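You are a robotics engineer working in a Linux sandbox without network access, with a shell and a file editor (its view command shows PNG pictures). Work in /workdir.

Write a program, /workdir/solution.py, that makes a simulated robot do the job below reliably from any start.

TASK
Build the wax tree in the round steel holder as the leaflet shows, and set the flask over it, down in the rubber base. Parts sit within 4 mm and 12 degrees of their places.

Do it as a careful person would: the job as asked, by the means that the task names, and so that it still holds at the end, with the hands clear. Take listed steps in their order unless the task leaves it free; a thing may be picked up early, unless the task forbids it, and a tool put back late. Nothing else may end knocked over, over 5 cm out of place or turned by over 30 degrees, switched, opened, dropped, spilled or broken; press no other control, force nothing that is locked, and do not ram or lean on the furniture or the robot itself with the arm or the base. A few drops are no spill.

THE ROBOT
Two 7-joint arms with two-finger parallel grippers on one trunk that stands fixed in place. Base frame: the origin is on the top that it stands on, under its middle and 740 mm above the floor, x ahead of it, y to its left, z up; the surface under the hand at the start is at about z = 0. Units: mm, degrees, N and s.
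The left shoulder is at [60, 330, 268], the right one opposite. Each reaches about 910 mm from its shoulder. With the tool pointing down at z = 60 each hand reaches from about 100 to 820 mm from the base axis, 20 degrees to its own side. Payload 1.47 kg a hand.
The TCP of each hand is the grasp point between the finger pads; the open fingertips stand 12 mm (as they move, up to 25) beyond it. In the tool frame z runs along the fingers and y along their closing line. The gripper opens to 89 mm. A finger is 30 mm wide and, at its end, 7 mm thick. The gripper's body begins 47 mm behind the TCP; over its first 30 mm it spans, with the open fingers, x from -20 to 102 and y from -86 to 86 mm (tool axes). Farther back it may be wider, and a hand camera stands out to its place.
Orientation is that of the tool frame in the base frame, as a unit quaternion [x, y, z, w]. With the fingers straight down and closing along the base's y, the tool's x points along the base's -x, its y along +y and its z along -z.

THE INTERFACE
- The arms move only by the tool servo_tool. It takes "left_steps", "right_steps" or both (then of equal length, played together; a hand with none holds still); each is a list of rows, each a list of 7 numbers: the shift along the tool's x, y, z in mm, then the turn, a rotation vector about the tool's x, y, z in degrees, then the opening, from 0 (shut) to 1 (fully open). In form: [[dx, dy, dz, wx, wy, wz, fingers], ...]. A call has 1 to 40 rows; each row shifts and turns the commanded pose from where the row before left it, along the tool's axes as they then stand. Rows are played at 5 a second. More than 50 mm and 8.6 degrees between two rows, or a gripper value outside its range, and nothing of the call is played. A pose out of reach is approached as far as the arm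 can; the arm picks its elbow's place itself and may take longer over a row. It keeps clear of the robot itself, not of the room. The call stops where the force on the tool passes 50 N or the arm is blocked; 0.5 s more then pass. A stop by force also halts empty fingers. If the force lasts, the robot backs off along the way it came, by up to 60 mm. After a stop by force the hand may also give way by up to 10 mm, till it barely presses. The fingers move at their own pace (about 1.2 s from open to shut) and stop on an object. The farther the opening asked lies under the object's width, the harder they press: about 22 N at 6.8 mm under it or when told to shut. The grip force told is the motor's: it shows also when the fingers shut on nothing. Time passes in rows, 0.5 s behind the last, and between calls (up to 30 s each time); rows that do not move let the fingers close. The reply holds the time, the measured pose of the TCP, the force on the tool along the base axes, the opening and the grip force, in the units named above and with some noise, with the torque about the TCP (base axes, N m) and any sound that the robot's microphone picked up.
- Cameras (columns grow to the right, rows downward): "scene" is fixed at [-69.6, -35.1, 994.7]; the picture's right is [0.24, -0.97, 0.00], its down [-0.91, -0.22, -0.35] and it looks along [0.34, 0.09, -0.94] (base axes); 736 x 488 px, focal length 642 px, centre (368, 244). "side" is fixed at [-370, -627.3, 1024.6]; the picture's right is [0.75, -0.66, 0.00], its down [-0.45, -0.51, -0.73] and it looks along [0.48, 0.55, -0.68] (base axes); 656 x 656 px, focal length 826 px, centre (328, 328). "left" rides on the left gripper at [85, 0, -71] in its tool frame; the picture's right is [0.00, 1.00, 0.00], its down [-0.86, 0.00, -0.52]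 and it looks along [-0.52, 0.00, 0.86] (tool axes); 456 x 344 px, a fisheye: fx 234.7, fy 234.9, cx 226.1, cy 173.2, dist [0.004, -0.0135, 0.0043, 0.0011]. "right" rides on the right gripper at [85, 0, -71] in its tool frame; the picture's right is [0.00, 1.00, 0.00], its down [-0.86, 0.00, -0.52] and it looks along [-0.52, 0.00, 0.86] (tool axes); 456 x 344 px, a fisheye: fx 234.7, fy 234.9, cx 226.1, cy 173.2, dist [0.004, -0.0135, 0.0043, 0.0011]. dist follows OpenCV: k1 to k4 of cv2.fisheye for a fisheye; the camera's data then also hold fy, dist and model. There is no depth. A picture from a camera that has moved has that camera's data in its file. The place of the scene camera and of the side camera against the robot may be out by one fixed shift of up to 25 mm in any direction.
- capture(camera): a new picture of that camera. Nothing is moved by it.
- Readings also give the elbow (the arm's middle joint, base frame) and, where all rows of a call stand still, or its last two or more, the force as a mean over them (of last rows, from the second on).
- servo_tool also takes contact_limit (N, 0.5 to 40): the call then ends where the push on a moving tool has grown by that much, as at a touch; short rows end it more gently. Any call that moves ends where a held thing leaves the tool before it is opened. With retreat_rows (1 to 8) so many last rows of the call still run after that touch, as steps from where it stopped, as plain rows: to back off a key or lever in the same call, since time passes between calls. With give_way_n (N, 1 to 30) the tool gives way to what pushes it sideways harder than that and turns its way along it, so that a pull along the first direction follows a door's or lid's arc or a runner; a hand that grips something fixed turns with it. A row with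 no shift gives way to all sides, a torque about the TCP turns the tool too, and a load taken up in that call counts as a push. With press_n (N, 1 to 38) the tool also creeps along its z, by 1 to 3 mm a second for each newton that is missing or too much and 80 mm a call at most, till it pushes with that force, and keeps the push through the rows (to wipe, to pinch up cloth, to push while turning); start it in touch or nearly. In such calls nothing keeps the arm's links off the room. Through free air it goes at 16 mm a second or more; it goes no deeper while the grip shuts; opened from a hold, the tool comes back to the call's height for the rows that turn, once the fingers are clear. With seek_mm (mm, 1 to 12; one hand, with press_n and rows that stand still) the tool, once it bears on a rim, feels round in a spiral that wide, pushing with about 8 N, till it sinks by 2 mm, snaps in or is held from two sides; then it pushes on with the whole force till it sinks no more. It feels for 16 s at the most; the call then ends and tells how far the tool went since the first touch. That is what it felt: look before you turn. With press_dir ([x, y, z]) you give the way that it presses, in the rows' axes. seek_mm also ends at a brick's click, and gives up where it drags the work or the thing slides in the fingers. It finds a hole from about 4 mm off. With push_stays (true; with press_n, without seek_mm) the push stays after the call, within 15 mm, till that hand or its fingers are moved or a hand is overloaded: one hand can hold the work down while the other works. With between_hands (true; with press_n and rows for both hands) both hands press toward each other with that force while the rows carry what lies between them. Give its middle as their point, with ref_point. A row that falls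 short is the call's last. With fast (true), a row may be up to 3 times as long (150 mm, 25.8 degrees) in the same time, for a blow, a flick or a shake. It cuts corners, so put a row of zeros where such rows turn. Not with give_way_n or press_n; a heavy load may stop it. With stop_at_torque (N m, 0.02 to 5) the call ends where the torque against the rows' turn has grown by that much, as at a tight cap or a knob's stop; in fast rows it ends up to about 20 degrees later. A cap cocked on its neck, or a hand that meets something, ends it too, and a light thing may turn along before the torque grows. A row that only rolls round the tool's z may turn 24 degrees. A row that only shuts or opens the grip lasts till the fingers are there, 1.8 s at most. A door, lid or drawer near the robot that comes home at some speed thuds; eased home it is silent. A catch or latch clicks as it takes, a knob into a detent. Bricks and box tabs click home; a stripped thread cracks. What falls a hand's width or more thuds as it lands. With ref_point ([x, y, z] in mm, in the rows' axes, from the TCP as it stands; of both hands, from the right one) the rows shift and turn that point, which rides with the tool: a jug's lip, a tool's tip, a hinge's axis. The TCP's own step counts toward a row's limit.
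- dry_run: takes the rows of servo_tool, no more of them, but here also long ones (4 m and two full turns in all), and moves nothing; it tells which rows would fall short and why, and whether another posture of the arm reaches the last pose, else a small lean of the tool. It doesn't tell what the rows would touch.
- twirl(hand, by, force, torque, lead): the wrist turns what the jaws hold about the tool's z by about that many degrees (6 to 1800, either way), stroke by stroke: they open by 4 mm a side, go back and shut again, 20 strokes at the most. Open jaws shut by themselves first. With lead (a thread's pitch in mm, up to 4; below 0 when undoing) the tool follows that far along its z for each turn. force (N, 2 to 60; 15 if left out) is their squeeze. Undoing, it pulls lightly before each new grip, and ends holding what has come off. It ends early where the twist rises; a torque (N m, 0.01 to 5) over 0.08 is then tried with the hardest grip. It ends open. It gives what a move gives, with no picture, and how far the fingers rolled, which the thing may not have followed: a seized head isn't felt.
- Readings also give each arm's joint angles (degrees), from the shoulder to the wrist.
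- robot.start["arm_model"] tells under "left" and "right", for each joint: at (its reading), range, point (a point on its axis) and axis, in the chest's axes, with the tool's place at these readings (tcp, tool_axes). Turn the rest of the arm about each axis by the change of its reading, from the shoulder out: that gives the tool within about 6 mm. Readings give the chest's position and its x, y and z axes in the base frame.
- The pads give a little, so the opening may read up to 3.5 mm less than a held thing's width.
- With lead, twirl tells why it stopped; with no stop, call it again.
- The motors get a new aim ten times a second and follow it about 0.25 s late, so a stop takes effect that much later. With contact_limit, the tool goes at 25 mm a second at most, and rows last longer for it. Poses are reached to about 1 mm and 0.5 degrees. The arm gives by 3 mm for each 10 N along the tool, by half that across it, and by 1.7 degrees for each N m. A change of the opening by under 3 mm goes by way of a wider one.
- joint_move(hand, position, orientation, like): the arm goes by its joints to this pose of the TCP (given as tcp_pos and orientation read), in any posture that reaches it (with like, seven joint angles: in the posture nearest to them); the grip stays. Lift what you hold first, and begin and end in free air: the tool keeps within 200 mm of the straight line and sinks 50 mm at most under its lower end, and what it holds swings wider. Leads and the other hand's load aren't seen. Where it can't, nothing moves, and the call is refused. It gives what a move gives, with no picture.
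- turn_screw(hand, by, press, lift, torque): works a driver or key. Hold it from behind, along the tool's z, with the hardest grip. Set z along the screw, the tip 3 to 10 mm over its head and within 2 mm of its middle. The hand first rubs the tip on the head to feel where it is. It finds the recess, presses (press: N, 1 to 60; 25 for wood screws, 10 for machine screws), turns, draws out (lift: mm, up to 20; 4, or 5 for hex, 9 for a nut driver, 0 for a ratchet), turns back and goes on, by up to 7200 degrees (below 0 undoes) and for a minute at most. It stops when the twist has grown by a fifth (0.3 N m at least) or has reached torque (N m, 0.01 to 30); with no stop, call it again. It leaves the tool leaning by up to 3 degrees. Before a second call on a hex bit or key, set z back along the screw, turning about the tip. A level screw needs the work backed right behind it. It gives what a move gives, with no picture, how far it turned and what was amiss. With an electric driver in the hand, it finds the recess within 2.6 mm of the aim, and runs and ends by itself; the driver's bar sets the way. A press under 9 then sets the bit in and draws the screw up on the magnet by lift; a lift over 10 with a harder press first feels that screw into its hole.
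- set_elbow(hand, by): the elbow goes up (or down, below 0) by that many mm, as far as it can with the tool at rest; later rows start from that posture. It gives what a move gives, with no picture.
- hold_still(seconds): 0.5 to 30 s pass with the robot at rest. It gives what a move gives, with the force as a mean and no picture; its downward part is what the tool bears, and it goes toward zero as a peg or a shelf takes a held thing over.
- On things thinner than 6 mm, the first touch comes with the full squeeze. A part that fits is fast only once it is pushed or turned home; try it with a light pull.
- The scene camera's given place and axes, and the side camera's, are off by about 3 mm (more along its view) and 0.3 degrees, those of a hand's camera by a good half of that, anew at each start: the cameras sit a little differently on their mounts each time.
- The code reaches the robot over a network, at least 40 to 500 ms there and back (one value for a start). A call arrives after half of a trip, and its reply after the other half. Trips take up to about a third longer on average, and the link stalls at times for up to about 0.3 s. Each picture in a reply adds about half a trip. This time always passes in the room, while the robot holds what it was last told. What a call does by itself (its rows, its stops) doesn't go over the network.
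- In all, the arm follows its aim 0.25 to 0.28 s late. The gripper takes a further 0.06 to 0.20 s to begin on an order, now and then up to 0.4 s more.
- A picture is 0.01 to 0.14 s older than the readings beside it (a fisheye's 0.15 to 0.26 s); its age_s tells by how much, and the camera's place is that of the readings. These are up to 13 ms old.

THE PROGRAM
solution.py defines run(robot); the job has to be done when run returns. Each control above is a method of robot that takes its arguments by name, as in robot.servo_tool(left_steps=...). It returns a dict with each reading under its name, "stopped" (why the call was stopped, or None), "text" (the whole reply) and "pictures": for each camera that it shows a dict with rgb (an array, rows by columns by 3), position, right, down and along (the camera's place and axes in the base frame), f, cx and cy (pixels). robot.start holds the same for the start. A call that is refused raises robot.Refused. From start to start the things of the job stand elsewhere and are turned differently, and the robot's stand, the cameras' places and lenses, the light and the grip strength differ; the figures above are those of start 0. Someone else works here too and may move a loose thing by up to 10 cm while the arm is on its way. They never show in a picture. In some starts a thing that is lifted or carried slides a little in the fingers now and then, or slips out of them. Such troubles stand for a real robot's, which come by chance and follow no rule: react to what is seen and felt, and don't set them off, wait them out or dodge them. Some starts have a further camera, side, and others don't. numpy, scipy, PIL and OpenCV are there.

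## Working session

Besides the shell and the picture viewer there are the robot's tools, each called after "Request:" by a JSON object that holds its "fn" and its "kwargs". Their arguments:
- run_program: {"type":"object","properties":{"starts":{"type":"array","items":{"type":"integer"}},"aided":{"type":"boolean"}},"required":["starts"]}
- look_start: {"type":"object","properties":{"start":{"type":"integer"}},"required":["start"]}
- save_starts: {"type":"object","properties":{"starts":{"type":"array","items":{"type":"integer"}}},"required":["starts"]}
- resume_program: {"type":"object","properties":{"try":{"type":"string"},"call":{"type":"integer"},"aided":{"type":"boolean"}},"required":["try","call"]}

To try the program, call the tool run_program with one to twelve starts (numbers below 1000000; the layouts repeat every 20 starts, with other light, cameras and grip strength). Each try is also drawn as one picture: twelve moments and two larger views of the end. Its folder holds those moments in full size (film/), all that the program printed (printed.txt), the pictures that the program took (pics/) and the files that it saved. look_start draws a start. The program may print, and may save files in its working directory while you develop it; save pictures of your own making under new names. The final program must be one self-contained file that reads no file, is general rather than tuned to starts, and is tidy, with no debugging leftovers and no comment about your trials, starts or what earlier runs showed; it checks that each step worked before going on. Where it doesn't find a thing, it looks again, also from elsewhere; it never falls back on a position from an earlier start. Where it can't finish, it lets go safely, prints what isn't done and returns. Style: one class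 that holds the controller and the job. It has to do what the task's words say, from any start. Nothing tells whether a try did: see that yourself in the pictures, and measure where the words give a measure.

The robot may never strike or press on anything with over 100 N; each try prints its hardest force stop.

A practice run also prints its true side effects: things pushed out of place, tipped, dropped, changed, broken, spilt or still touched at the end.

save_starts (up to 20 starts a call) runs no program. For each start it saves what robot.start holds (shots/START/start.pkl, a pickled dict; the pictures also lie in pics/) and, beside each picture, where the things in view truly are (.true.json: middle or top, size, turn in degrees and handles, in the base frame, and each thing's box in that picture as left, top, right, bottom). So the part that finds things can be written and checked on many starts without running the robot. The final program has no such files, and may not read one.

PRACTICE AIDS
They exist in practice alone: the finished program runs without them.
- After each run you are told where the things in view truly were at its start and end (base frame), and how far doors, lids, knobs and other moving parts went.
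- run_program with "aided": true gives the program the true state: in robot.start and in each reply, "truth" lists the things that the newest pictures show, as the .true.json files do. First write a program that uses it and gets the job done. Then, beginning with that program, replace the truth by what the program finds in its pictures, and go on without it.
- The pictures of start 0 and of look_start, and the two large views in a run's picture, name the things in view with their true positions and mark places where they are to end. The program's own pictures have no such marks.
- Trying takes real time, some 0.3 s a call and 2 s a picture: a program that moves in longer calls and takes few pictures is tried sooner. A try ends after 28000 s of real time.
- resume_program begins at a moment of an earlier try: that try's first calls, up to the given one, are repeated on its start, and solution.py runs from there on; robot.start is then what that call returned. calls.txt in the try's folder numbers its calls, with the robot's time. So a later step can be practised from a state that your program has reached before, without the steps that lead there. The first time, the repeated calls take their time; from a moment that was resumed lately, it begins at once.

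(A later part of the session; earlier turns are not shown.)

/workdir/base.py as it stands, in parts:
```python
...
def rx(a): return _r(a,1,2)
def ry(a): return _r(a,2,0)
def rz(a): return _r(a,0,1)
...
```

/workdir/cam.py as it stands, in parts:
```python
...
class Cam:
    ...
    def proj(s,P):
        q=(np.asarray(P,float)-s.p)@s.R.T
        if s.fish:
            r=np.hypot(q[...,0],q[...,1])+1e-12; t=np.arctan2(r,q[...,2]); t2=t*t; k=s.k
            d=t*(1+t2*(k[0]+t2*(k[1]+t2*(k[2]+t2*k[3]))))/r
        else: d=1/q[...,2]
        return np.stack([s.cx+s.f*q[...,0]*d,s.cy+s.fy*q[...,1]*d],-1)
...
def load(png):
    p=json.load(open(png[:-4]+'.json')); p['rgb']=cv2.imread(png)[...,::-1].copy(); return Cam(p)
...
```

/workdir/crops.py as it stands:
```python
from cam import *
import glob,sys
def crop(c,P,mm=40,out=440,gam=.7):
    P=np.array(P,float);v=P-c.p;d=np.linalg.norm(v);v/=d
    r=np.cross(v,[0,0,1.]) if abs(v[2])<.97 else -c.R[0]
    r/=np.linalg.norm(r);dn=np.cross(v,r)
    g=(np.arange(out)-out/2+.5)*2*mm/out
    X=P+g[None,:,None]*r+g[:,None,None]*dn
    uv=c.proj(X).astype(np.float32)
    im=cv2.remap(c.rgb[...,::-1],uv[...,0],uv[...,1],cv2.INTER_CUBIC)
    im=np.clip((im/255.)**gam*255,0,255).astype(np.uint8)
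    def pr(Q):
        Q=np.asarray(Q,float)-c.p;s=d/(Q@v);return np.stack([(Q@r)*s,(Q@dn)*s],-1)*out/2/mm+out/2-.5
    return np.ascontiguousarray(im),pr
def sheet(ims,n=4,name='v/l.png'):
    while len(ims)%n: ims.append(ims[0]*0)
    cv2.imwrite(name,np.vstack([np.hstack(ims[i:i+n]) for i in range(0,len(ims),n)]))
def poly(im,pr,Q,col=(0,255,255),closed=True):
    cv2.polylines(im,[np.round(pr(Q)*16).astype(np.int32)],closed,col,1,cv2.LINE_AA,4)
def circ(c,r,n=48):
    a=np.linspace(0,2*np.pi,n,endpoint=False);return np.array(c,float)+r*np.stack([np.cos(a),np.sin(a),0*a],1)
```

View /workdir/v/l.png

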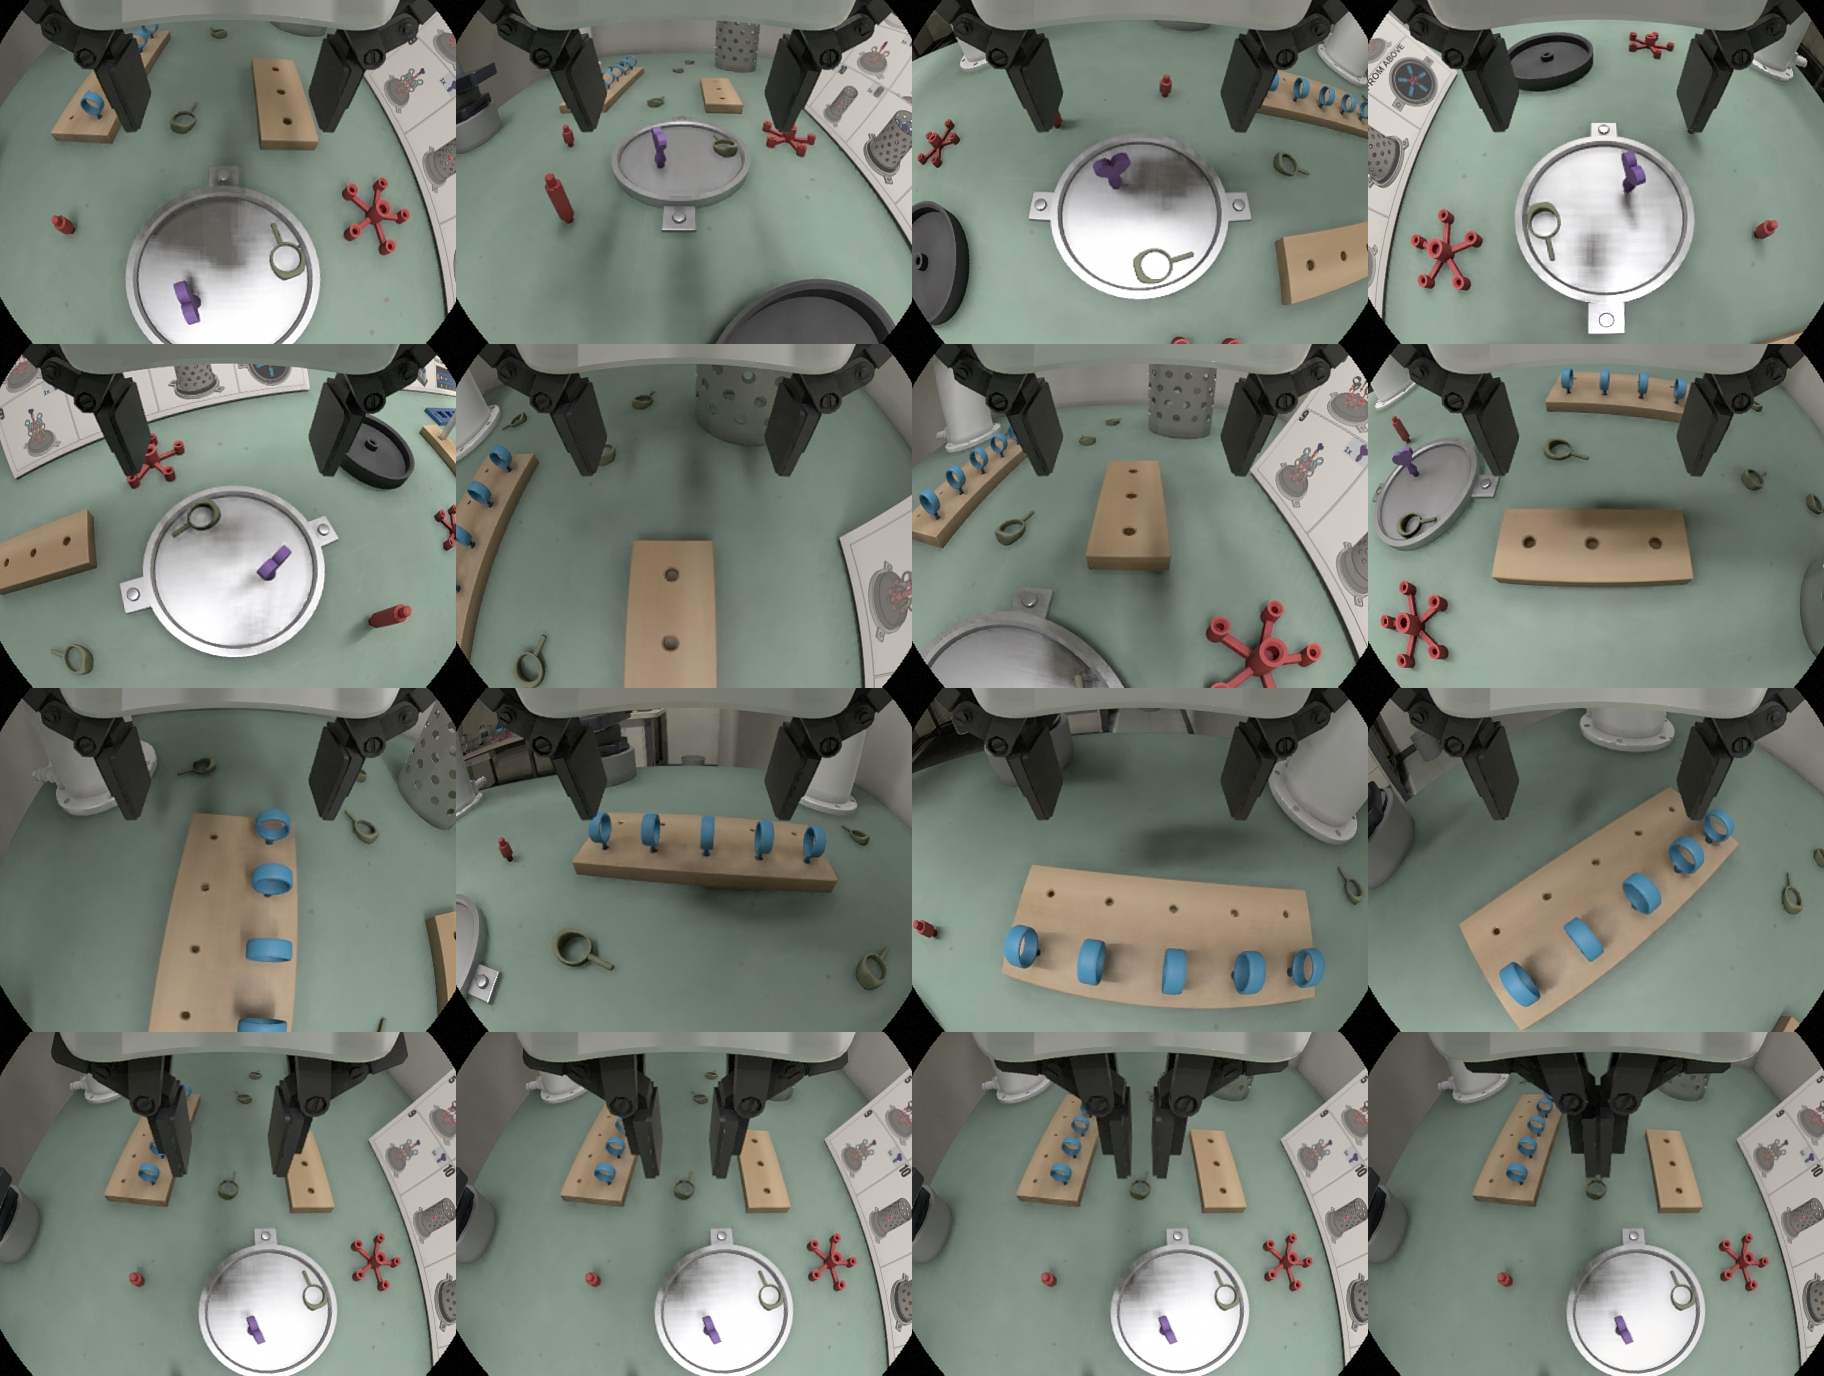

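View /workdir/v/l2.png

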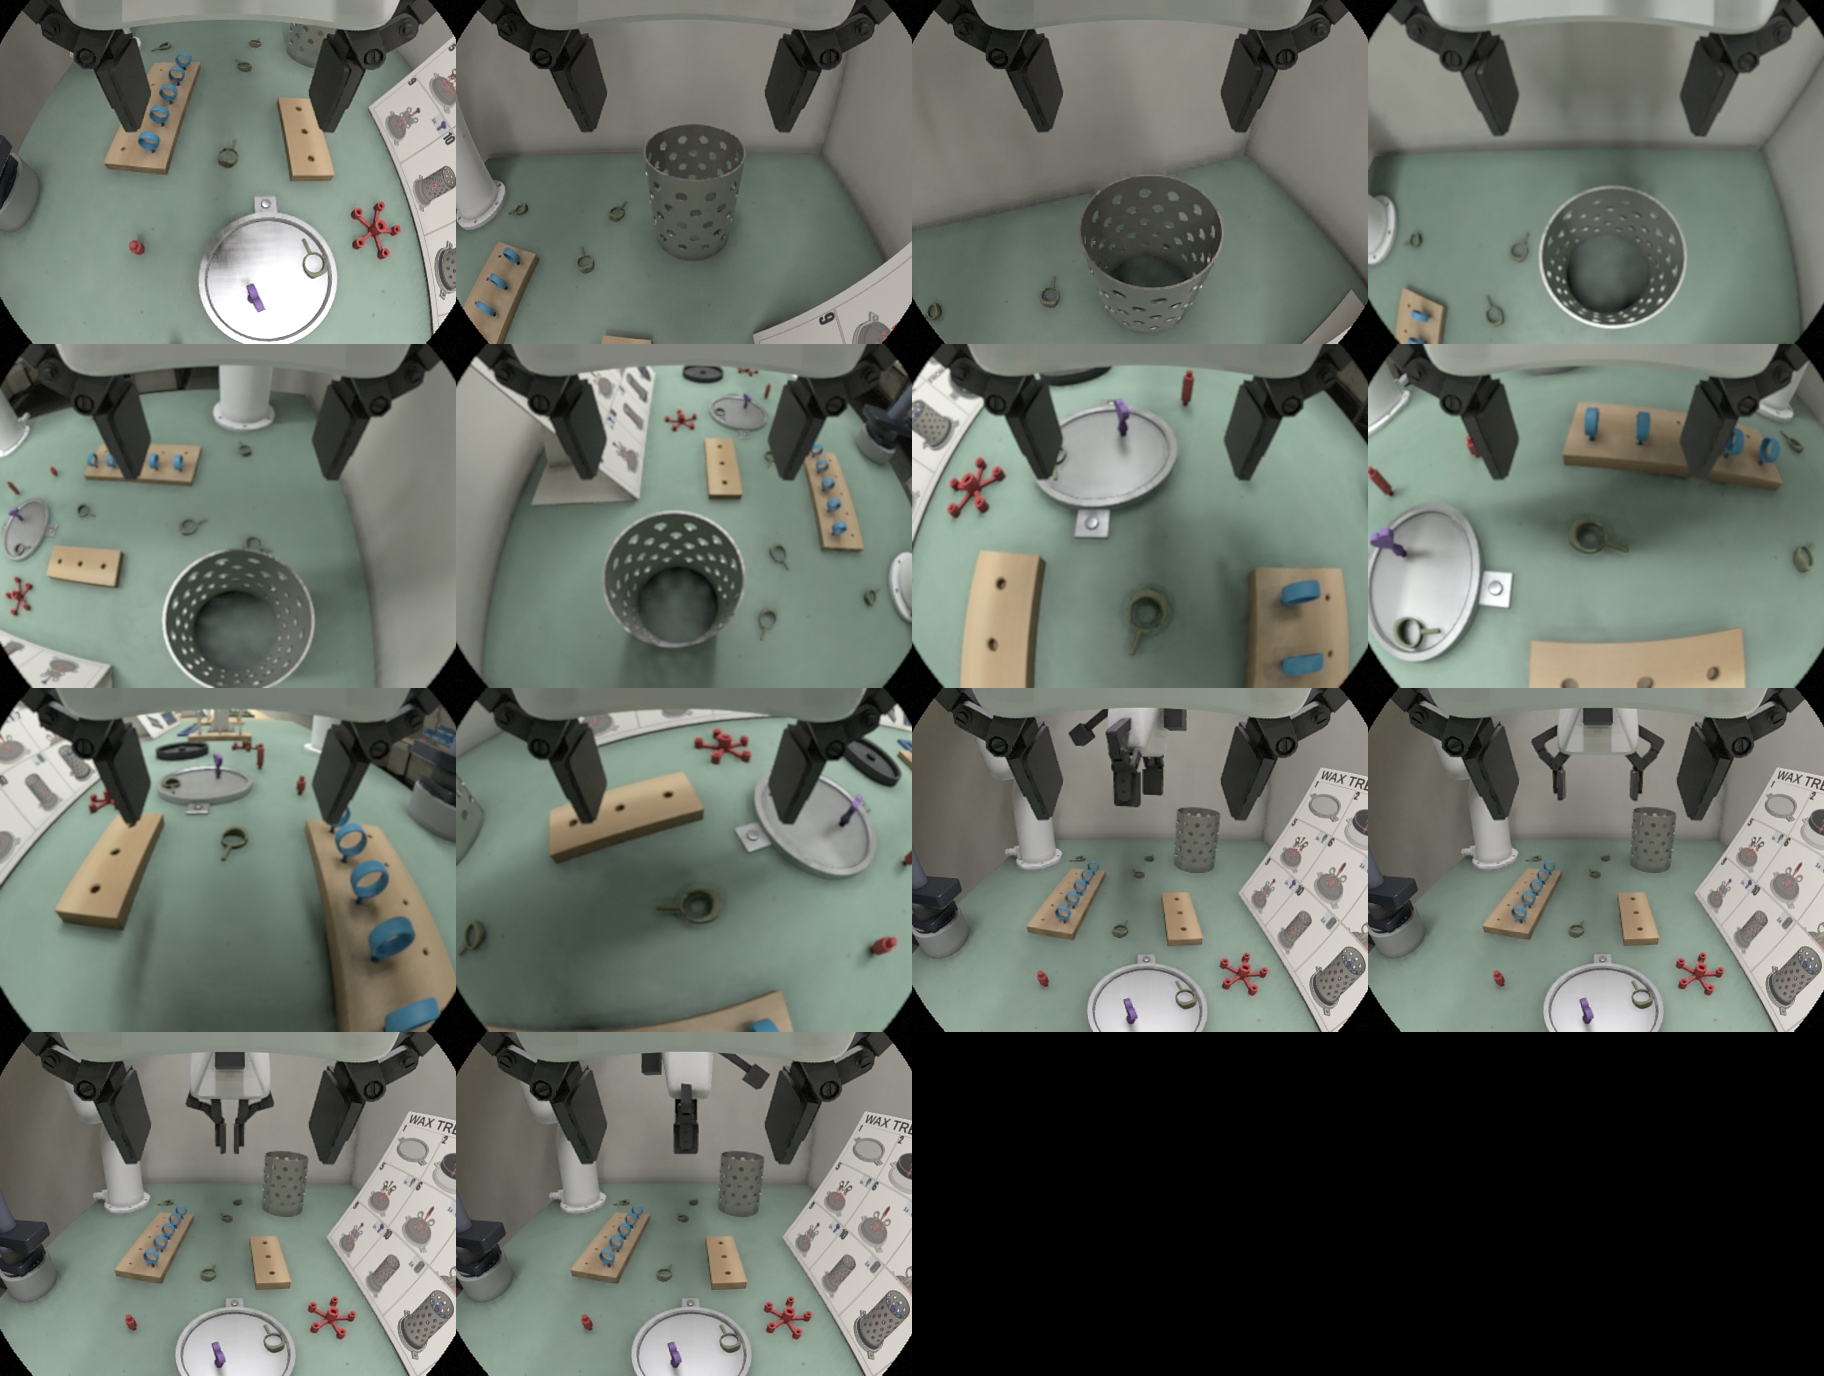

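```bash
cd /workdir; cat > fit0.py <<'E'
from crops import *
from base import rx,ry,rz
from scipy.spatial.transform import Rotation as Rot
from scipy.ndimage import gaussian_filter1d
import copy
def ring(r,z,x=0,y=0,n=24):
    a=np.linspace(0,2*np.pi,n,endpoint=False);return np.stack([x+r*np.cos(a),y+r*np.sin(a),z+0*a],1)
def lathe(prof,x=0,y=0,n=24): return np.concatenate([ring(r,z,x,y,n) for r,z in prof])
def box(x0,x1,y0,y1,z0,z1): return np.array([[x,y,z] for x in(x0,x1) for y in(y0,y1) for z in(z0,z1)],float)
def trunk(p,L):
    return [lathe([(p['pr']-p['ch'],0),(p['pr'],p['ch']),(p['pr'],L-p['ch']),(p['pr']-p['ch'],L)]),lathe([(p['r'],p['z0']),(p['r'],L-p['z1'])])]
def runner(p):
    H=[lathe([(p['hr'],0),(p['hr'],p['hz'])])]
    for k in range(5):
        R=rz(72*k);H+=[lathe([(p['sr'],0),(p['sr'],p['sz'])],p['R'])@R.T,(lathe([(p['ar'],5),(p['ar'],26)],n=8)[:,[2,1,0]]+[0,0,p['az']])@R.T]
    return H
def band(secs,cz,n=24):
    S=[]
    for k in range(n+1):
        a=2*np.pi*k/n;S.append(np.array([[r*np.sin(a),w,cz+r*np.cos(a)] for r,w in secs(a)]))
    return [np.concatenate(S[k:k+2]) for k in range(n)]
def stem(p,top): return lathe([(p['sr']-p['ch'],0),(p['sr'],p['ch']),(p['sr'],top)],n=12)
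def signet(p):
    def secs(a):
        a=np.degrees(abs((a+np.pi)%(2*np.pi)-np.pi))
        ro=np.interp(a,[0,15,30,45,60,90,180],[p['o0'],p['o15'],p['o30'],p['o45'],p['o60'],p['o90'],p['o180']]);w=np.interp(a,[0,30,60,90,135,180],[p['w0'],p['w30'],p['w60'],p['w90'],p['w135'],p['w180']]);c=p['c']
        return [(p['ri'],s*(w-c)) for s in(1,-1)]+[((p['ri']+ro)/2,s*w) for s in(1,-1)]+[(ro,s*(w-p['c2'])) for s in(1,-1)]
    return band(secs,p['cz'])+[stem(p,p['cz']-p['ri']-.5)]
def blue(p):
    def secs(a): return [(r,s*w) for s in(1,-1) for r,w in((p['ri'],p['w']-.4),(p['ri']+.7,p['w']),(p['ro']-p['c'],p['w']),(p['ro'],p['w']*.5))]
    return band(secs,p['cz'])+[stem(p,p['cz']-p['ri']-.5)]
def heart(p):
    H=[lathe([(2.7,0),(3.4,.7),(3.4,7)]),lathe([(p['cr'],p['z0']),(p['cr'],p['z1']),(p['cr2'],p['z2'])])]
    for s in(1,-1):
        d=np.concatenate([ring(p['lr'],0,s*p['lx'],p['lz']),[[s*p['bx'],p['bz'],0],[-s*p['bx'],p['bz'],0]]]);H.append(np.concatenate([np.c_[d[:,0],np.full(len(d),t*p['w']),d[:,1]] for t in(1,-1)]))
    return H
def contour(H,cam,step=1.5,curves=()):
    V=np.concatenate(list(H)+list(curves));uv=cam.proj(V);lo=np.floor(uv.min(0))-4;size=(np.ceil(uv.max(0))+4-lo).astype(int)
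    mask=np.zeros((size[1]*4,size[0]*4),np.uint8);I=[];J=[];o=0
    for h in H:
        u=uv[o:o+len(h)].astype(np.float32);k=cv2.convexHull(u,returnPoints=False)[:,0]
        cv2.fillConvexPoly(mask,np.round((u[k]-lo)*4*16).astype(np.int32),1,8,4);I.append(k+o);J.append(np.roll(k,-1)+o);o+=len(h)
    nh=sum(len(i) for i in I)
    for c in curves: k=np.arange(len(c));I.append(k+o);J.append(np.roll(k,-1)+o);o+=len(c)
    I=np.concatenate(I);J=np.concatenate(J);d=uv[J]-uv[I];L=np.linalg.norm(d,axis=1)+1e-9;cum=np.r_[0,np.cumsum(L)]
    s=np.arange(step/2,cum[-1],step);e=np.searchsorted(cum,s)-1;t=(s-cum[e])/L[e];n=np.c_[d[e,1],-d[e,0]]/L[e,None];u=uv[I[e]]+d[e]*t[:,None]
    ok=np.ones(len(e),bool)
    for off in(.6,2):
        q=np.round((u+n*off-lo)*4).astype(int);ok&=mask[q[:,1],q[:,0]]==0
    ok|=e>=nh
    return I[e][ok],J[e][ok],t[ok],n[ok]
def measure(cam,uv,n,rng,col=None):
    s=np.arange(-rng-2,rng+2.01,.5);X=(uv[:,None]+s[None,:,None]*n[:,None]).astype(np.float32)
    P=cv2.remap(cam.rgb.astype(np.float32),X[...,0],X[...,1],cv2.INTER_CUBIC)
    if col is None: g=np.linalg.norm(gaussian_filter1d(P,1.3,axis=1,order=1),axis=2)
    else:
        c=np.array(col)/np.linalg.norm(col);v=np.linalg.norm(P-(P@c)[...,None]*c,axis=2);g=gaussian_filter1d(v,1.5,axis=1,order=1)
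    k=(g*np.exp(-.5*(s/rng)**2))[:,4:-4].argmax(1)+4;i=np.arange(len(k))
    for _ in range(2): k=np.clip(k+(g[i,k+1]>g[i,k]).astype(int)-(g[i,k-1]>g[i,k]),2,len(s)-3)
    a,b,c=g[i,k-1],g[i,k],g[i,k+1];den=a-2*b+c
    off=s[k]+.5*np.clip(.5*(a-c)/np.minimum(den,-1e-6),-1,1)
    h,w=cam.rgb.shape[:2];ok=(uv[:,0]>4)&(uv[:,0]<w-5)&(uv[:,1]>4)&(uv[:,1]<h-5)
    return off,np.clip(b/2,0,1)*ok
def shifted(c,d):
    o=copy.copy(c);o.p=c.p+np.array(d[:3])@c.R;o.R=Rot.from_rotvec(np.radians(d[3:6])).as_matrix()@c.R;return o
def solve(jobs,p,free,rngs=(5,4,3,2,2,1.5,1.5,1.5),grad=False):
    """jobs: (model(p)->(hulls,curves), cams, colour, camera key)"""
    names=list(free);x0=np.array([p[k] for k in names],float);sig=np.array([free[k] for k in names]);x=x0.copy()
    P=lambda x:{**p,**dict(zip(names,x))}
    cal=lambda q,key:[q.get(key+str(i),0) for i in range(6)]
    for it,rng in enumerate(rngs):
        obs=[];q=P(x)
        for ji,(m,cams,col,key) in enumerate(jobs):
            H,Cv=m(q);V=np.concatenate(list(H)+list(Cv))
            for c in cams:
                c2=shifted(c,cal(q,key));I,J,t,n=contour(H,c2,curves=Cv);uv=c2.proj(V[I]*(1-t[:,None])+V[J]*t[:,None]);off,w=measure(c,uv,n,rng,None if grad and it>3 else col)
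                obs.append((ji,c,I,J,t,n,(uv*n).sum(1)+off,w))
        def res(x,split=False):
            q=P(x);Vs=[np.concatenate(sum(map(list,j[0](q)),[])) for j in jobs]
            r=[(shifted(c,cal(q,jobs[ji][3])).proj(Vs[ji][I]*(1-t[:,None])+Vs[ji][J]*t[:,None])*n).sum(1)-y for ji,c,I,J,t,n,y,w in obs]
            return r if split else np.concatenate(r)
        w0=np.concatenate([o[-1] for o in obs]);r=res(x);Jm=np.stack([(res(x+np.eye(len(x))[i]*.01)-r)/.01 for i in range(len(x))],1);dx=np.zeros(len(x))
        for _ in range(5):
            w=w0/(1+((r+Jm@dx)/(rng/4))**2)/.25
            A=Jm.T@(Jm*w[:,None])+np.diag(1/sig**2);dx=-np.linalg.solve(A,Jm.T@(w*r)+(x-x0)/sig**2)
        x=x+dx
    print('median |r|',[round(float(np.median(abs(r))),2) for r in res(x,True)])
    sd=np.sqrt(np.diag(np.linalg.inv(A)))
    print(', '.join('%s=%.2f(%.2f)'%(k,v,s) for k,v,s in zip(names,x,sd)))
    return P(x)
def show(jobs,q,mm=None,n=4,name='v/l.png',out=440):
    ims=[]
    for m,cams,col,key in jobs:
        H,Cv=m(q);V=np.concatenate(list(H)+list(Cv));c0=(V.max(0)+V.min(0))/2
        for c in cams:
            c2=shifted(c,[q.get(key+str(i),0) for i in range(6)]);im,pr=crop(c2,c0,mm or np.linalg.norm(V-c0,axis=1).max()*1.15,out);I,J,t,_=contour(H,c2,curves=Cv)
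            for u in pr(V[I]*(1-t[:,None])+V[J]*t[:,None]): cv2.circle(im,tuple(int(a) for a in np.round(u)),1,(0,255,255),-1)
            ims.append(im)
    sheet(ims,n,name)
def place(H,q,k,z=0,tilt=0):
    R=rz(q.get(k+'a',0))@rx(q.get(k+'t',tilt))@ry(q.get(k+'u',0));return [h@R.T+[q[k+'x'],q[k+'y'],q.get(k+'z',z)] for h in H]
def sub(q,k): return {a[len(k):]:b for a,b in q.items() if a.startswith(k)}
E
cat > g1.py <<'E'
from fit0 import *
C=[load(f) for f in sorted(glob.glob('runs/004_start0/pics/*_right.png'))[1:]]
D=[load(f) for f in sorted(glob.glob('runs/005_start0/pics/*_right.png'))[1:]]
RED=(150,35,38);PUR=(85,45,115);OLI=(72,75,45);BLU=(45,115,160)
p=dict(rx=274.4,ry=-308.4,ra=29+180,lx=255,ly=-149,sx=214,sy=-45,r2x=459.3,r2y=-30.6,r2a=171)
p.update({'R.'+k:v for k,v in dict(hr=7.3,hz=18,sr=5,sz=10,R=29,ar=2.3,az=2.5).items()})
p.update({'T.'+k:v for k,v in dict(pr=3.4,ch=.8,r=6,z0=7,z1=7,L=45,S=27).items()})
p.update({f'c{i}':0 for i in range(6)})
jobs=[(lambda q:(place(runner(sub(q,'R.')),q,'r'),[]),C[4:8],RED,'c'),(lambda q:(place(trunk(sub(q,'T.'),q['T.L']),q,'l'),[]),C[8:12],RED,'c'),(lambda q:(place(trunk(sub(q,'T.'),q['T.S']),q,'s'),[]),C[12:16],RED,'c')]
best=None
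for a in (209,245):
    p['ra']=a;p['rx']=273;p['ry']=-306
    q=solve(jobs[:1],p,dict(rx=5,ry=5,ra=20),rngs=(8,8,6,5,4,3,2))
    if a==209: best=q
p=best
free={k:(.3 if k in('c3','c4','c5') else 2) for k in p if not k.startswith('r2')}
for g in (False,True): q=solve(jobs,p,free,grad=g)
show(jobs,q)
import pickle;pickle.dump(q,open('q1.pkl','wb'))
E
python3 g1.py
```

```text
median |r| [1.62, 1.53, 1.62, 1.6]
rx=272.71(0.03), ry=-301.57(0.03), ra=201.92(0.08)
median |r| [0.53, 0.67, 0.5, 2.35]
rx=270.30(0.01), ry=-309.56(0.02), ra=244.56(0.03)
median |r| [1.45, 1.37, 1.54, 1.29, 0.17, 0.19, 0.21, 0.18, 0.21, 0.29, 0.11, 0.3]
rx=273.78(0.04), ry=-299.98(0.04), ra=198.60(0.08), lx=254.88(0.03), ly=-148.52(0.03), sx=213.72(0.04), sy=-44.81(0.03), R.hr=7.99(0.06), R.hz=14.21(0.24), R.sr=3.65(0.05), R.sz=8.69(0.21), R.R=30.34(0.07), R.ar=1.51(0.03), R.az=2.68(0.15), T.pr=3.46(0.04), T.ch=1.16(0.13), T.r=5.93(0.01), T.z0=7.64(0.14), T.z1=7.71(0.12), T.L=44.79(0.20), T.S=26.90(0.20), c0=-0.30(0.13), c1=-1.87(0.18), c2=-2.14(0.15), c3=0.27(0.09), c4=-0.24(0.07), c5=0.02(0.03)
median |r| [1.02, 0.99, 1.1, 0.87, 0.17, 0.19, 0.2, 0.22, 0.22, 0.24, 0.16, 0.29]
rx=273.81(0.03), ry=-299.70(0.03), ra=199.10(0.05), lx=254.87(0.03), ly=-148.53(0.03), sx=213.74(0.03), sy=-44.80(0.03), R.hr=7.90(0.04), R.hz=14.86(0.20), R.sr=4.15(0.03), R.sz=9.07(0.15), R.R=29.41(0.04), R.ar=1.61(0.02), R.az=2.97(0.11), T.pr=3.45(0.04), T.ch=1.45(0.12), T.r=5.93(0.01), T.z0=7.97(0.12), T.z1=7.89(0.12), T.L=45.35(0.17), T.S=27.32(0.17), c0=-0.16(0.11), c1=-1.55(0.16), c2=-2.45(0.12), c3=0.22(0.08), c4=-0.15(0.06), c5=-0.00(0.03)
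```

```bash
cd /workdir; sed -i 's/if a==209: best=q/best=q/; s/p\[.rx.\]=273;p\[.ry.\]=-306/p["rx"]=270.5;p["ry"]=-307.4/' g1.py; python3 g1.py
```

```text
median |r| [1.55, 1.48, 1.68, 1.46]
rx=269.58(0.03), ry=-303.38(0.03), ra=209.71(0.08)
median |r| [0.53, 0.67, 0.5, 2.35]
rx=270.30(0.01), ry=-309.56(0.02), ra=244.56(0.03)
median |r| [0.27, 0.26, 0.14, 0.17, 0.44, 0.17, 0.12, 0.13, 0.32, 0.26, 0.14, 0.44]
rx=270.36(0.02), ry=-307.88(0.02), ra=244.40(0.03), lx=254.76(0.03), ly=-148.51(0.03), sx=213.72(0.03), sy=-44.66(0.03), R.hr=7.48(0.03), R.hz=17.77(0.10), R.sr=5.16(0.02), R.sz=10.58(0.07), R.R=28.99(0.02), R.ar=2.86(0.01), R.az=2.45(0.06), T.pr=3.44(0.03), T.ch=1.26(0.10), T.r=5.91(0.01), T.z0=7.77(0.10), T.z1=7.78(0.10), T.L=45.04(0.12), T.S=27.13(0.12), c0=0.23(0.09), c1=-1.70(0.11), c2=-2.23(0.07), c3=0.24(0.05), c4=0.12(0.04), c5=-0.17(0.03)
median |r| [0.24, 0.26, 0.17, 0.15, 0.44, 0.19, 0.12, 0.13, 0.35, 0.25, 0.22, 0.43]
rx=270.34(0.02), ry=-307.86(0.02), ra=244.39(0.03), lx=254.74(0.03), ly=-148.49(0.03), sx=213.77(0.03), sy=-44.66(0.03), R.hr=7.50(0.03), R.hz=17.79(0.10), R.sr=5.15(0.01), R.sz=10.68(0.07), R.R=28.97(0.02), R.ar=2.84(0.01), R.az=2.43(0.06), T.pr=3.43(0.03), T.ch=1.33(0.10), T.r=5.90(0.01), T.z0=7.75(0.10), T.z1=7.81(0.11), T.L=45.06(0.12), T.S=27.06(0.12), c0=0.20(0.09), c1=-1.81(0.11), c2=-2.14(0.07), c3=0.30(0.05), c4=0.11(0.04), c5=-0.17(0.03)
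```

View /workdir/v/l.png

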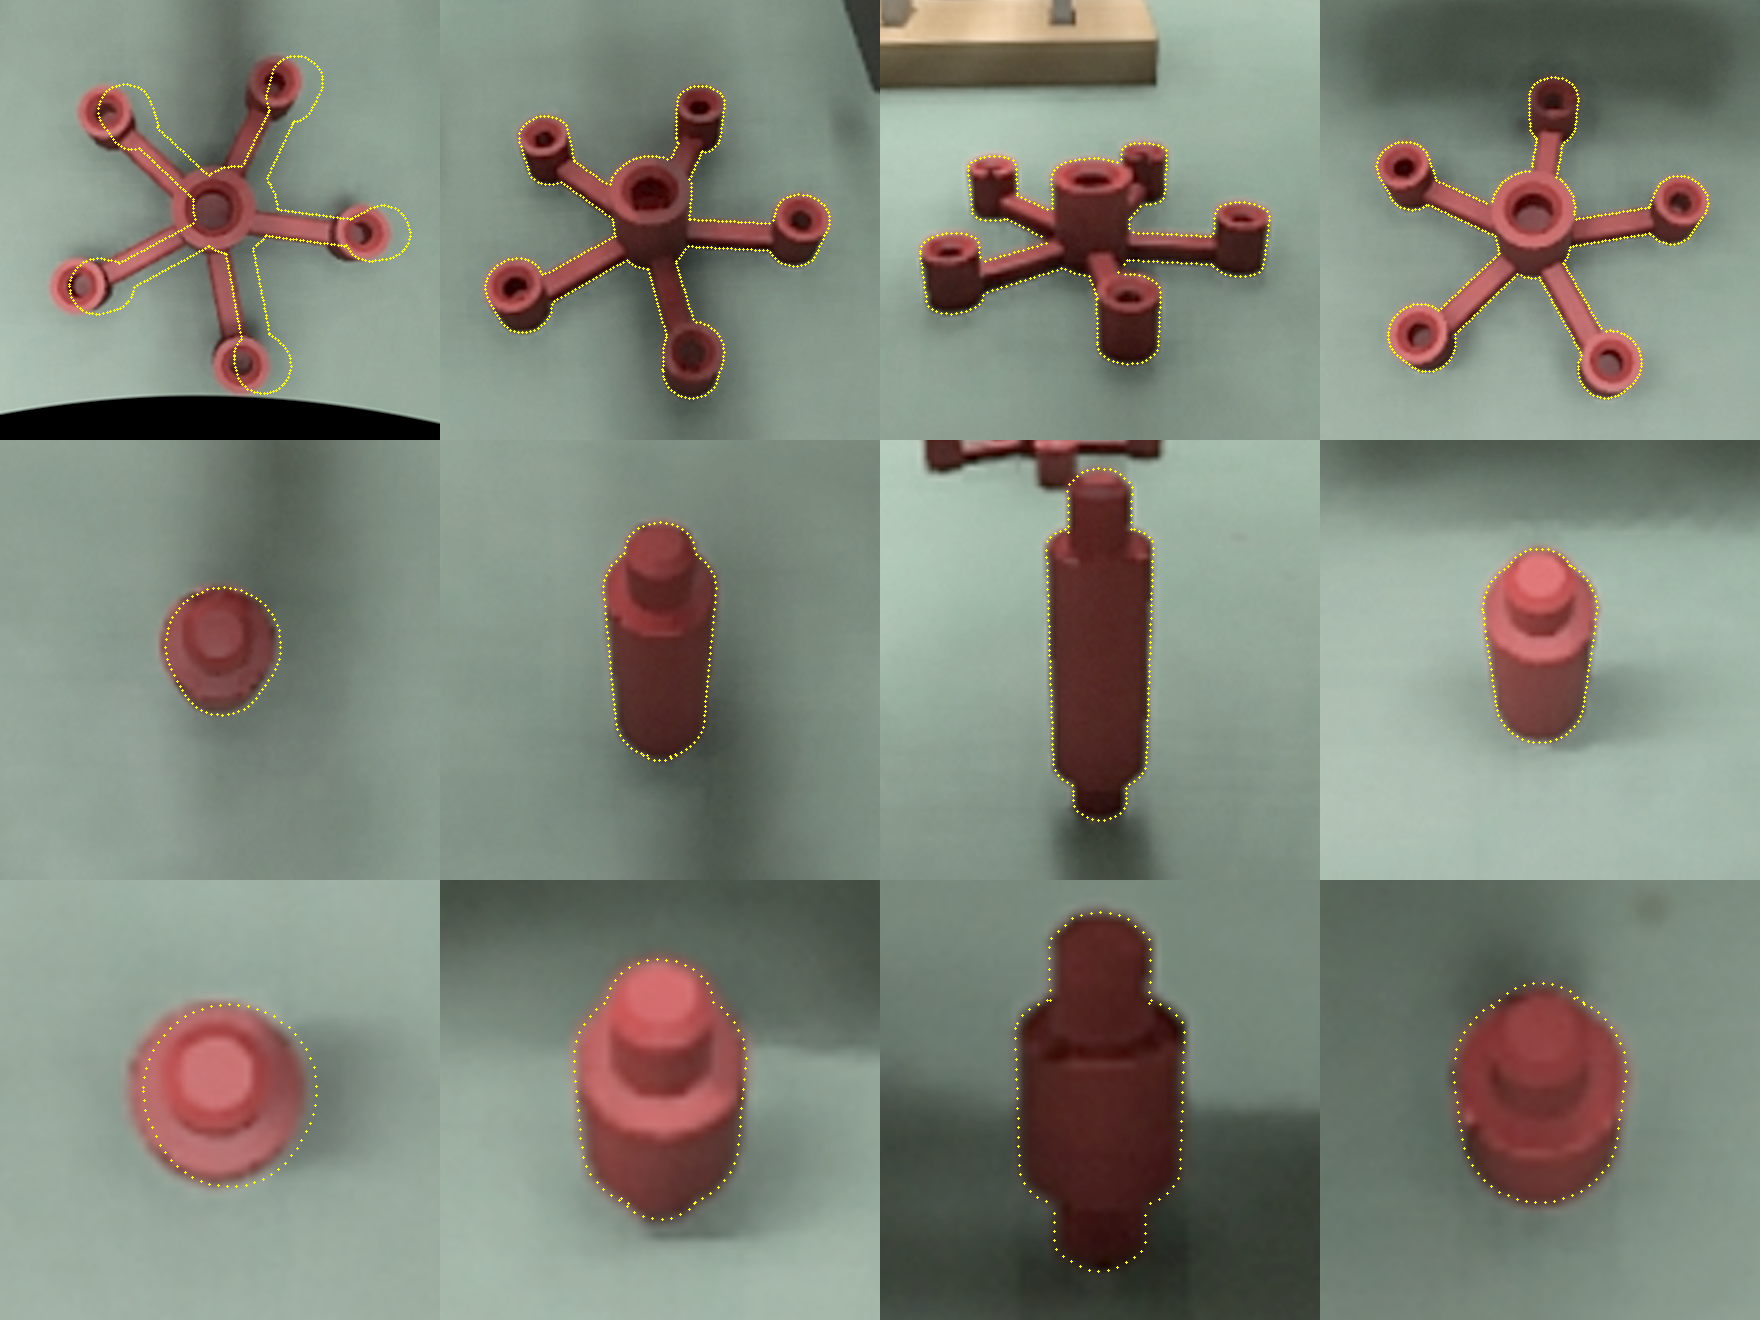

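```bash
cd /workdir; python3 - <<'E'
s=open('crops.py').read()
s=s.replace("r/=np.linalg.norm(r);","r=r-v*(r@v);r/=np.linalg.norm(r);")
open('crops.py','w').write(s)
E
cat > g2.py <<'E'
from fit0 import *
import pickle
C=[load(f) for f in sorted(glob.glob('runs/004_start0/pics/*_right.png'))[1:]]
D=[load(f) for f in sorted(glob.glob('runs/005_start0/pics/*_right.png'))[1:]]
RED=(150,35,38);PUR=(85,45,115);OLI=(72,75,45);BLU=(45,115,160)
q1=pickle.load(open('q1.pkl','rb'));cal={k:v for k,v in q1.items() if k[0]=='c'}
p=dict(cal,gx=302+20*np.sin(np.radians(19)),gy=71+20*np.cos(np.radians(19)),gz=1.8,ga=-19,gt=85,bx=214,by=65,bz=6.3,ba=-6,hx=320,hy=-87,hz=4,ha=112)
p.update({'G.'+k:v for k,v in dict(sr=1.7,ch=.7,cz=26,ri=9,o0=13.7,o15=14,o30=14.2,o45=12.8,o60=12,o90=11.3,o180=11,w0=5.5,w30=5.3,w60=4,w90=2.8,w135=2,w180=1.8,c=.5,c2=1).items()})
p.update({'B.'+k:v for k,v in dict(sr=1.7,ch=.7,cz=27,ri=9.2,ro=11.4,w=4.4,c=.8).items()})
p.update({'H.'+k:v for k,v in dict(cr=5,cr2=3,z0=7.5,z1=9,z2=15,lr=6.5,lx=5.5,lz=29.5,bx=2,bz=16,w=3.2).items()})
jobs=[(lambda q:(place(signet(sub(q,'G.')),q,'g'),[]),C[20:24],OLI,'c'),(lambda q:(place(blue(sub(q,'B.')),q,'b'),[]),C[24:28]+D[9:10],BLU,'c'),(lambda q:(place(heart(sub(q,'H.')),q,'h'),[]),C[16:20]+D[1:3],PUR,'c')]
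for j,k in zip(jobs,'gbh'):
    p=solve([j],p,{a:3 for a in p if a[0]==k and a[1] in 'xya'})
    p=solve([j],p,{a:(2 if a[0]==k else .5) for a in p if a[0].lower()==k and a not in('hz','bz')},grad=True)
show(jobs,p,n=5,out=370)
pickle.dump(p,open('q2.pkl','wb'))
E
python3 g2.py
```

```text
median |r| [0.52, 0.76, 0.64, 0.68]
gx=307.59(0.05), gy=89.68(0.03), ga=-18.44(0.12)
median |r| [0.32, 0.25, 0.43, 0.22]
gx=308.24(0.06), gy=90.17(0.14), gz=1.83(0.08), ga=-19.09(0.10), gt=84.75(0.18), G.sr=2.12(0.03), G.ch=0.72(0.21), G.cz=27.02(0.15), G.ri=9.57(0.03), G.o0=13.34(0.11), G.o15=13.91(0.09), G.o30=14.24(0.06), G.o45=13.47(0.06), G.o60=12.34(0.06), G.o90=11.60(0.04), G.o180=11.24(0.09), G.w0=5.23(0.26), G.w30=4.79(0.19), G.w60=3.31(0.18), G.w90=2.51(0.16), G.w135=2.41(0.16), G.w180=2.37(0.23), G.c=0.87(0.16), G.c2=0.62(0.15)
median |r| [0.33, 0.8, 0.44, 0.96, 0.47]
bx=214.05(0.03), by=65.28(0.02), ba=-6.59(0.18)
median |r| [0.19, 0.3, 0.45, 0.72, 0.79]
bx=213.93(0.03), by=65.20(0.02), ba=-6.31(0.15), B.sr=1.66(0.10), B.ch=1.10(0.32), B.cz=26.44(0.05), B.ri=8.60(0.22), B.ro=11.70(0.03), B.w=4.38(0.02), B.c=0.65(0.06)
median |r| [0.79, 0.46, 0.5, 0.9, 0.81, 0.6]
hx=319.90(0.02), hy=-87.16(0.03), ha=109.73(0.16)
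median |r| [0.25, 0.23, 0.16, 0.16, 0.85, 0.21]
hx=319.90(0.02), hy=-87.08(0.03), ha=111.46(0.13), H.cr=4.91(0.05), H.cr2=3.41(0.16), H.z0=7.82(0.17), H.z1=9.34(0.34), H.z2=15.07(0.42), H.lr=5.93(0.05), H.lx=5.90(0.05), H.lz=30.13(0.06), H.bx=1.33(0.28), H.bz=16.85(0.27), H.w=2.90(0.02)
```

View /workdir/v/l.png

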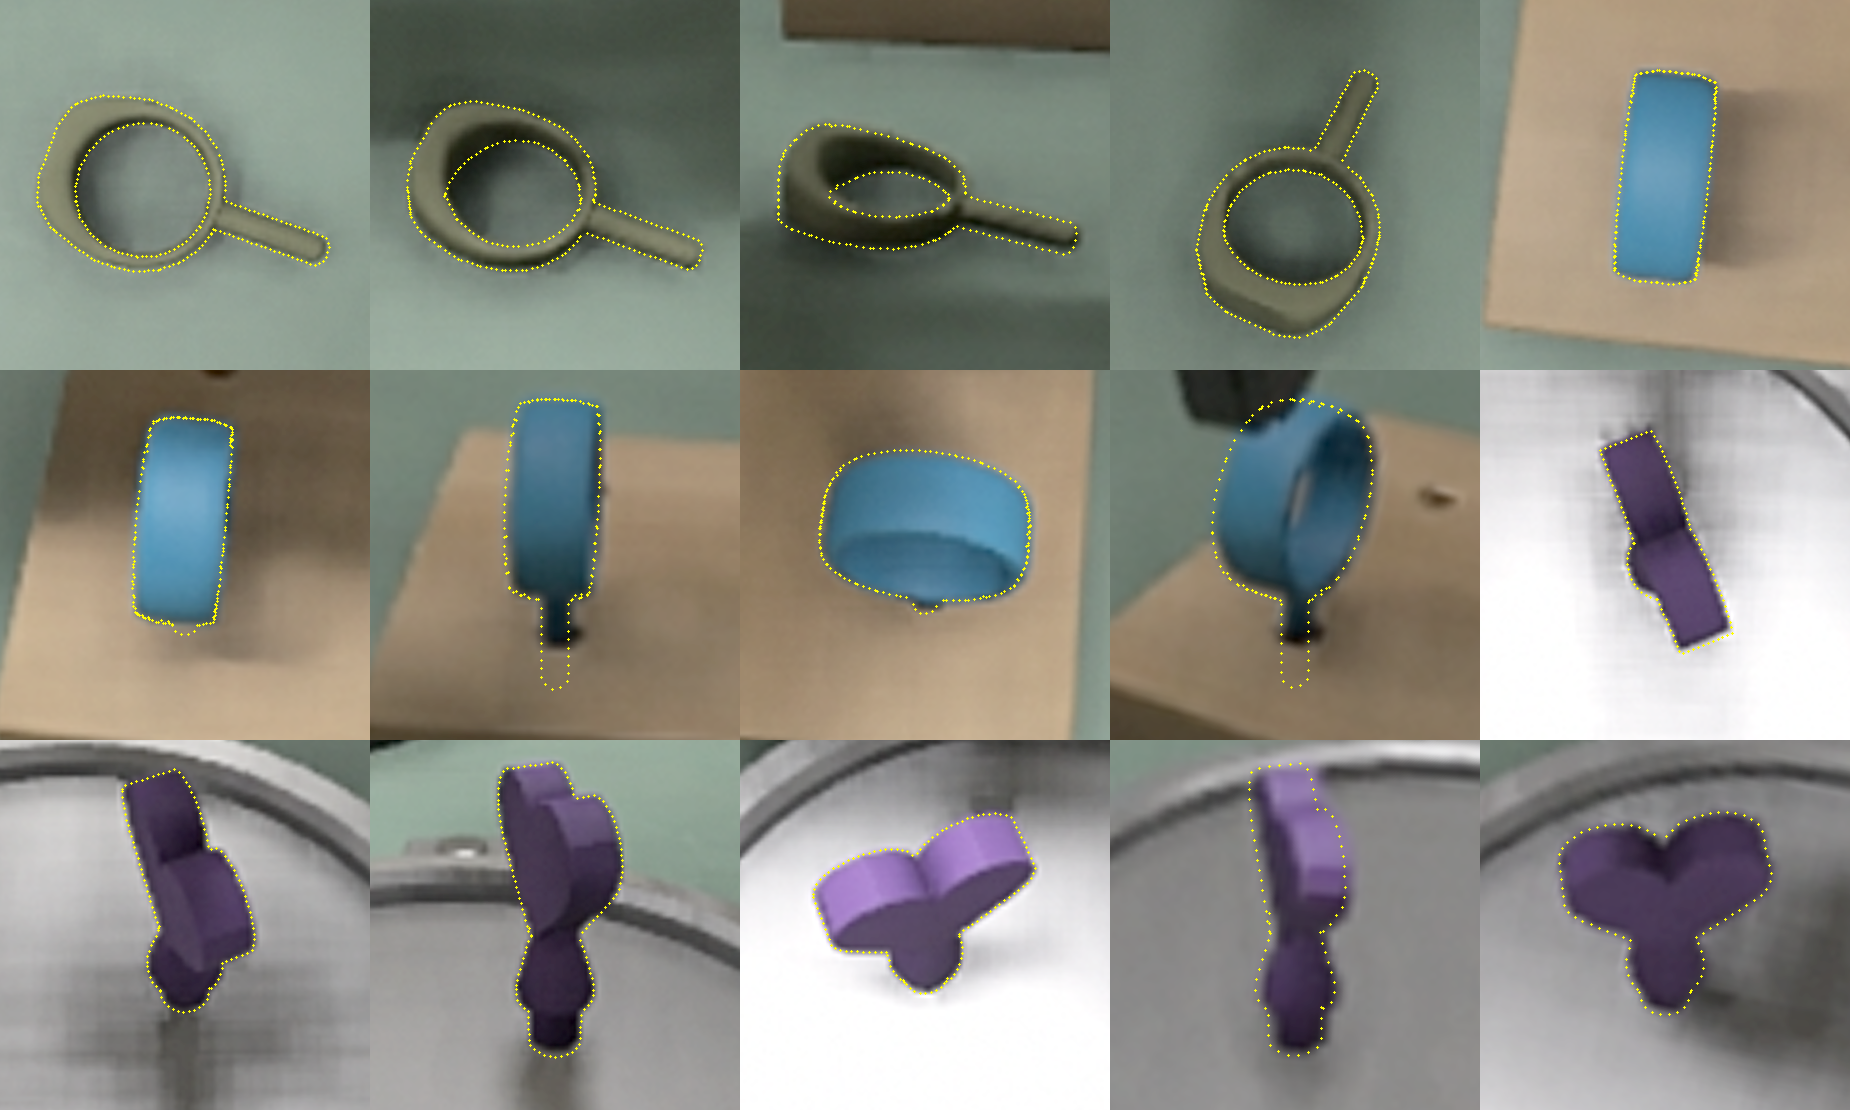

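```bash
cd /workdir; cat > g3.py <<'E'
from fit0 import *
import pickle
C=[load(f) for f in sorted(glob.glob('runs/004_start0/pics/*_right.png'))[1:]]
D=[load(f) for f in sorted(glob.glob('runs/005_start0/pics/*_right.png'))[1:]]
L=[load(f) for f in sorted(glob.glob('runs/005_start0/pics/*_left.png'))[1:]]
q1=pickle.load(open('q1.pkl','rb'));cal={k:v for k,v in q1.items() if k[0]=='c'}
p=dict(cal,bx=404,by=-260,hx=342,hy=-66,ha=0,sx=400,sy=101,sa=0,rx=204,ry=147,ra=-6.3,fx=450,fy=303)
p.update({'B.'+k:v for k,v in dict(r=56,z=19,r1=8,z1=17,r2=5,r3=51,z3=16,r4=51,z4=4).items()})
p.update({'H.'+k:v for k,v in dict(r=63,z=10,r1=57,r2=57,z2=4,w=12,l=85,lz=4,s=74,sr=4.5,sz=6).items()})
p.update({'S.'+k:v for k,v in dict(w=24,l=63,z=14,d=38,r=4).items()})
p.update({'R.'+k:v for k,v in dict(w=41,l=104,z=14,d=40,r=2.5,x=-20).items()})
p.update({'F.'+k:v for k,v in dict(r=50,z=150).items()})
def M(f,k):
    def m(q):
        H,Cv=f(sub(q,k.upper()+'.'));return place(H,q,k),place(Cv,q,k)
    return m
base=lambda p:([lathe([(p['r'],0),(p['r'],p['z'])],n=64)],[ring(p['r1'],p['z1']),ring(p['r2'],p['z1'])])
hold=lambda p:([lathe([(p['r'],0),(p['r'],p['z'])],n=64),box(-p['w'],p['w'],-p['l'],-50,0,p['lz']),box(-p['w'],p['w'],50,p['l'],0,p['lz'])],[ring(p['r1'],p['z'],n=64)])
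small=lambda p:([box(-p['w'],p['w'],-p['l'],p['l'],0,p['z'])],[ring(p['r'],p['z'],0,k*p['d']) for k in(-1,0,1)])
rack=lambda p:([box(-p['w'],p['w'],-p['l'],p['l'],0,p['z'])],[ring(p['r'],p['z'],p['x'],k*p['d']) for k in(-2,-1,0,1,2)])
flask=lambda p:([lathe([(p['r'],0),(p['r'],p['z'])],n=64)],[ring(p['r'],p['z'],n=64)])
jobs=[(M(base,'b'),C[:4],None,'c'),(M(hold,'h'),D[:4],None,'c'),(M(small,'s'),D[5:8],None,'c'),(M(rack,'r'),D[8:12],None,'c'),(M(flask,'f'),D[17:19]+L[:3],None,'c')]
for j,k in zip(jobs,'bhsrf'):
    p=solve([j],p,{a:3 for a in p if a[0]==k and a[1] in 'xya'},rngs=(10,8,6,5))
    p=solve([j],p,{a:3 for a in p if a[0].lower()==k},rngs=(6,6,5,4,3,2,2,1.5,1.5))
show(jobs,p,n=5,out=370)
pickle.dump(p,open('q3.pkl','wb'))
E
python3 g3.py
```

```text
median |r| [0.55, 0.57, 1.09, 0.59]
bx=403.60(0.01), by=-259.89(0.01)
median |r| [0.53, 0.4, 0.44, 0.14]
bx=403.54(0.01), by=-259.94(0.01), B.r=55.89(0.02), B.z=18.72(0.03), B.r1=8.05(0.02), B.z1=15.61(0.05), B.r2=5.28(0.02), B.r3=51.00(3.00), B.z3=16.00(3.00), B.r4=51.00(3.00), B.z4=4.00(3.00)
median |r| [1.97, 2.16, 1.0, 1.11]
hx=338.26(0.01), hy=-70.04(0.02), ha=0.19(0.03)
median |r| [0.19, 0.68, 0.25, 0.28]
hx=336.94(0.01), hy=-69.72(0.02), ha=-0.12(0.03), H.r=63.83(0.02), H.z=10.11(0.04), H.r1=58.50(0.02), H.r2=57.00(3.00), H.z2=4.00(3.00), H.w=11.00(0.05), H.l=83.57(0.07), H.lz=4.56(0.14), H.s=74.00(3.00), H.sr=4.50(3.00), H.sz=6.00(3.00)
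median |r| [1.87, 0.78, 1.28]
sx=392.03(0.02), sy=94.33(0.03), sa=0.01(0.03)
median |r| [0.41, 0.31, 0.21]
sx=392.18(0.02), sy=95.05(0.03), sa=-0.09(0.03), S.w=24.46(0.02), S.l=61.10(0.04), S.z=13.92(0.06), S.d=39.42(0.07), S.r=4.26(0.04)
median |r| [3.09, 1.42, 1.83, 2.23]
rx=202.63(0.02), ry=147.25(0.03), ra=-6.24(0.01)
median |r| [0.33, 0.29, 0.32, 0.11]
rx=202.84(0.02), ry=146.97(0.03), ra=-6.42(0.01), R.w=39.25(0.02), R.l=100.96(0.05), R.z=14.27(0.05), R.d=39.59(0.04), R.r=2.43(0.03), R.x=-19.39(0.04)
median |r| [2.37, 2.1, 2.18, 2.18, 2.51]
fx=450.37(0.02), fy=304.84(0.02)
median |r| [0.97, 0.8, 0.72, 0.94, 0.99]
fx=451.13(0.02), fy=305.85(0.02), F.r=49.41(0.02), F.z=151.13(0.05)
```

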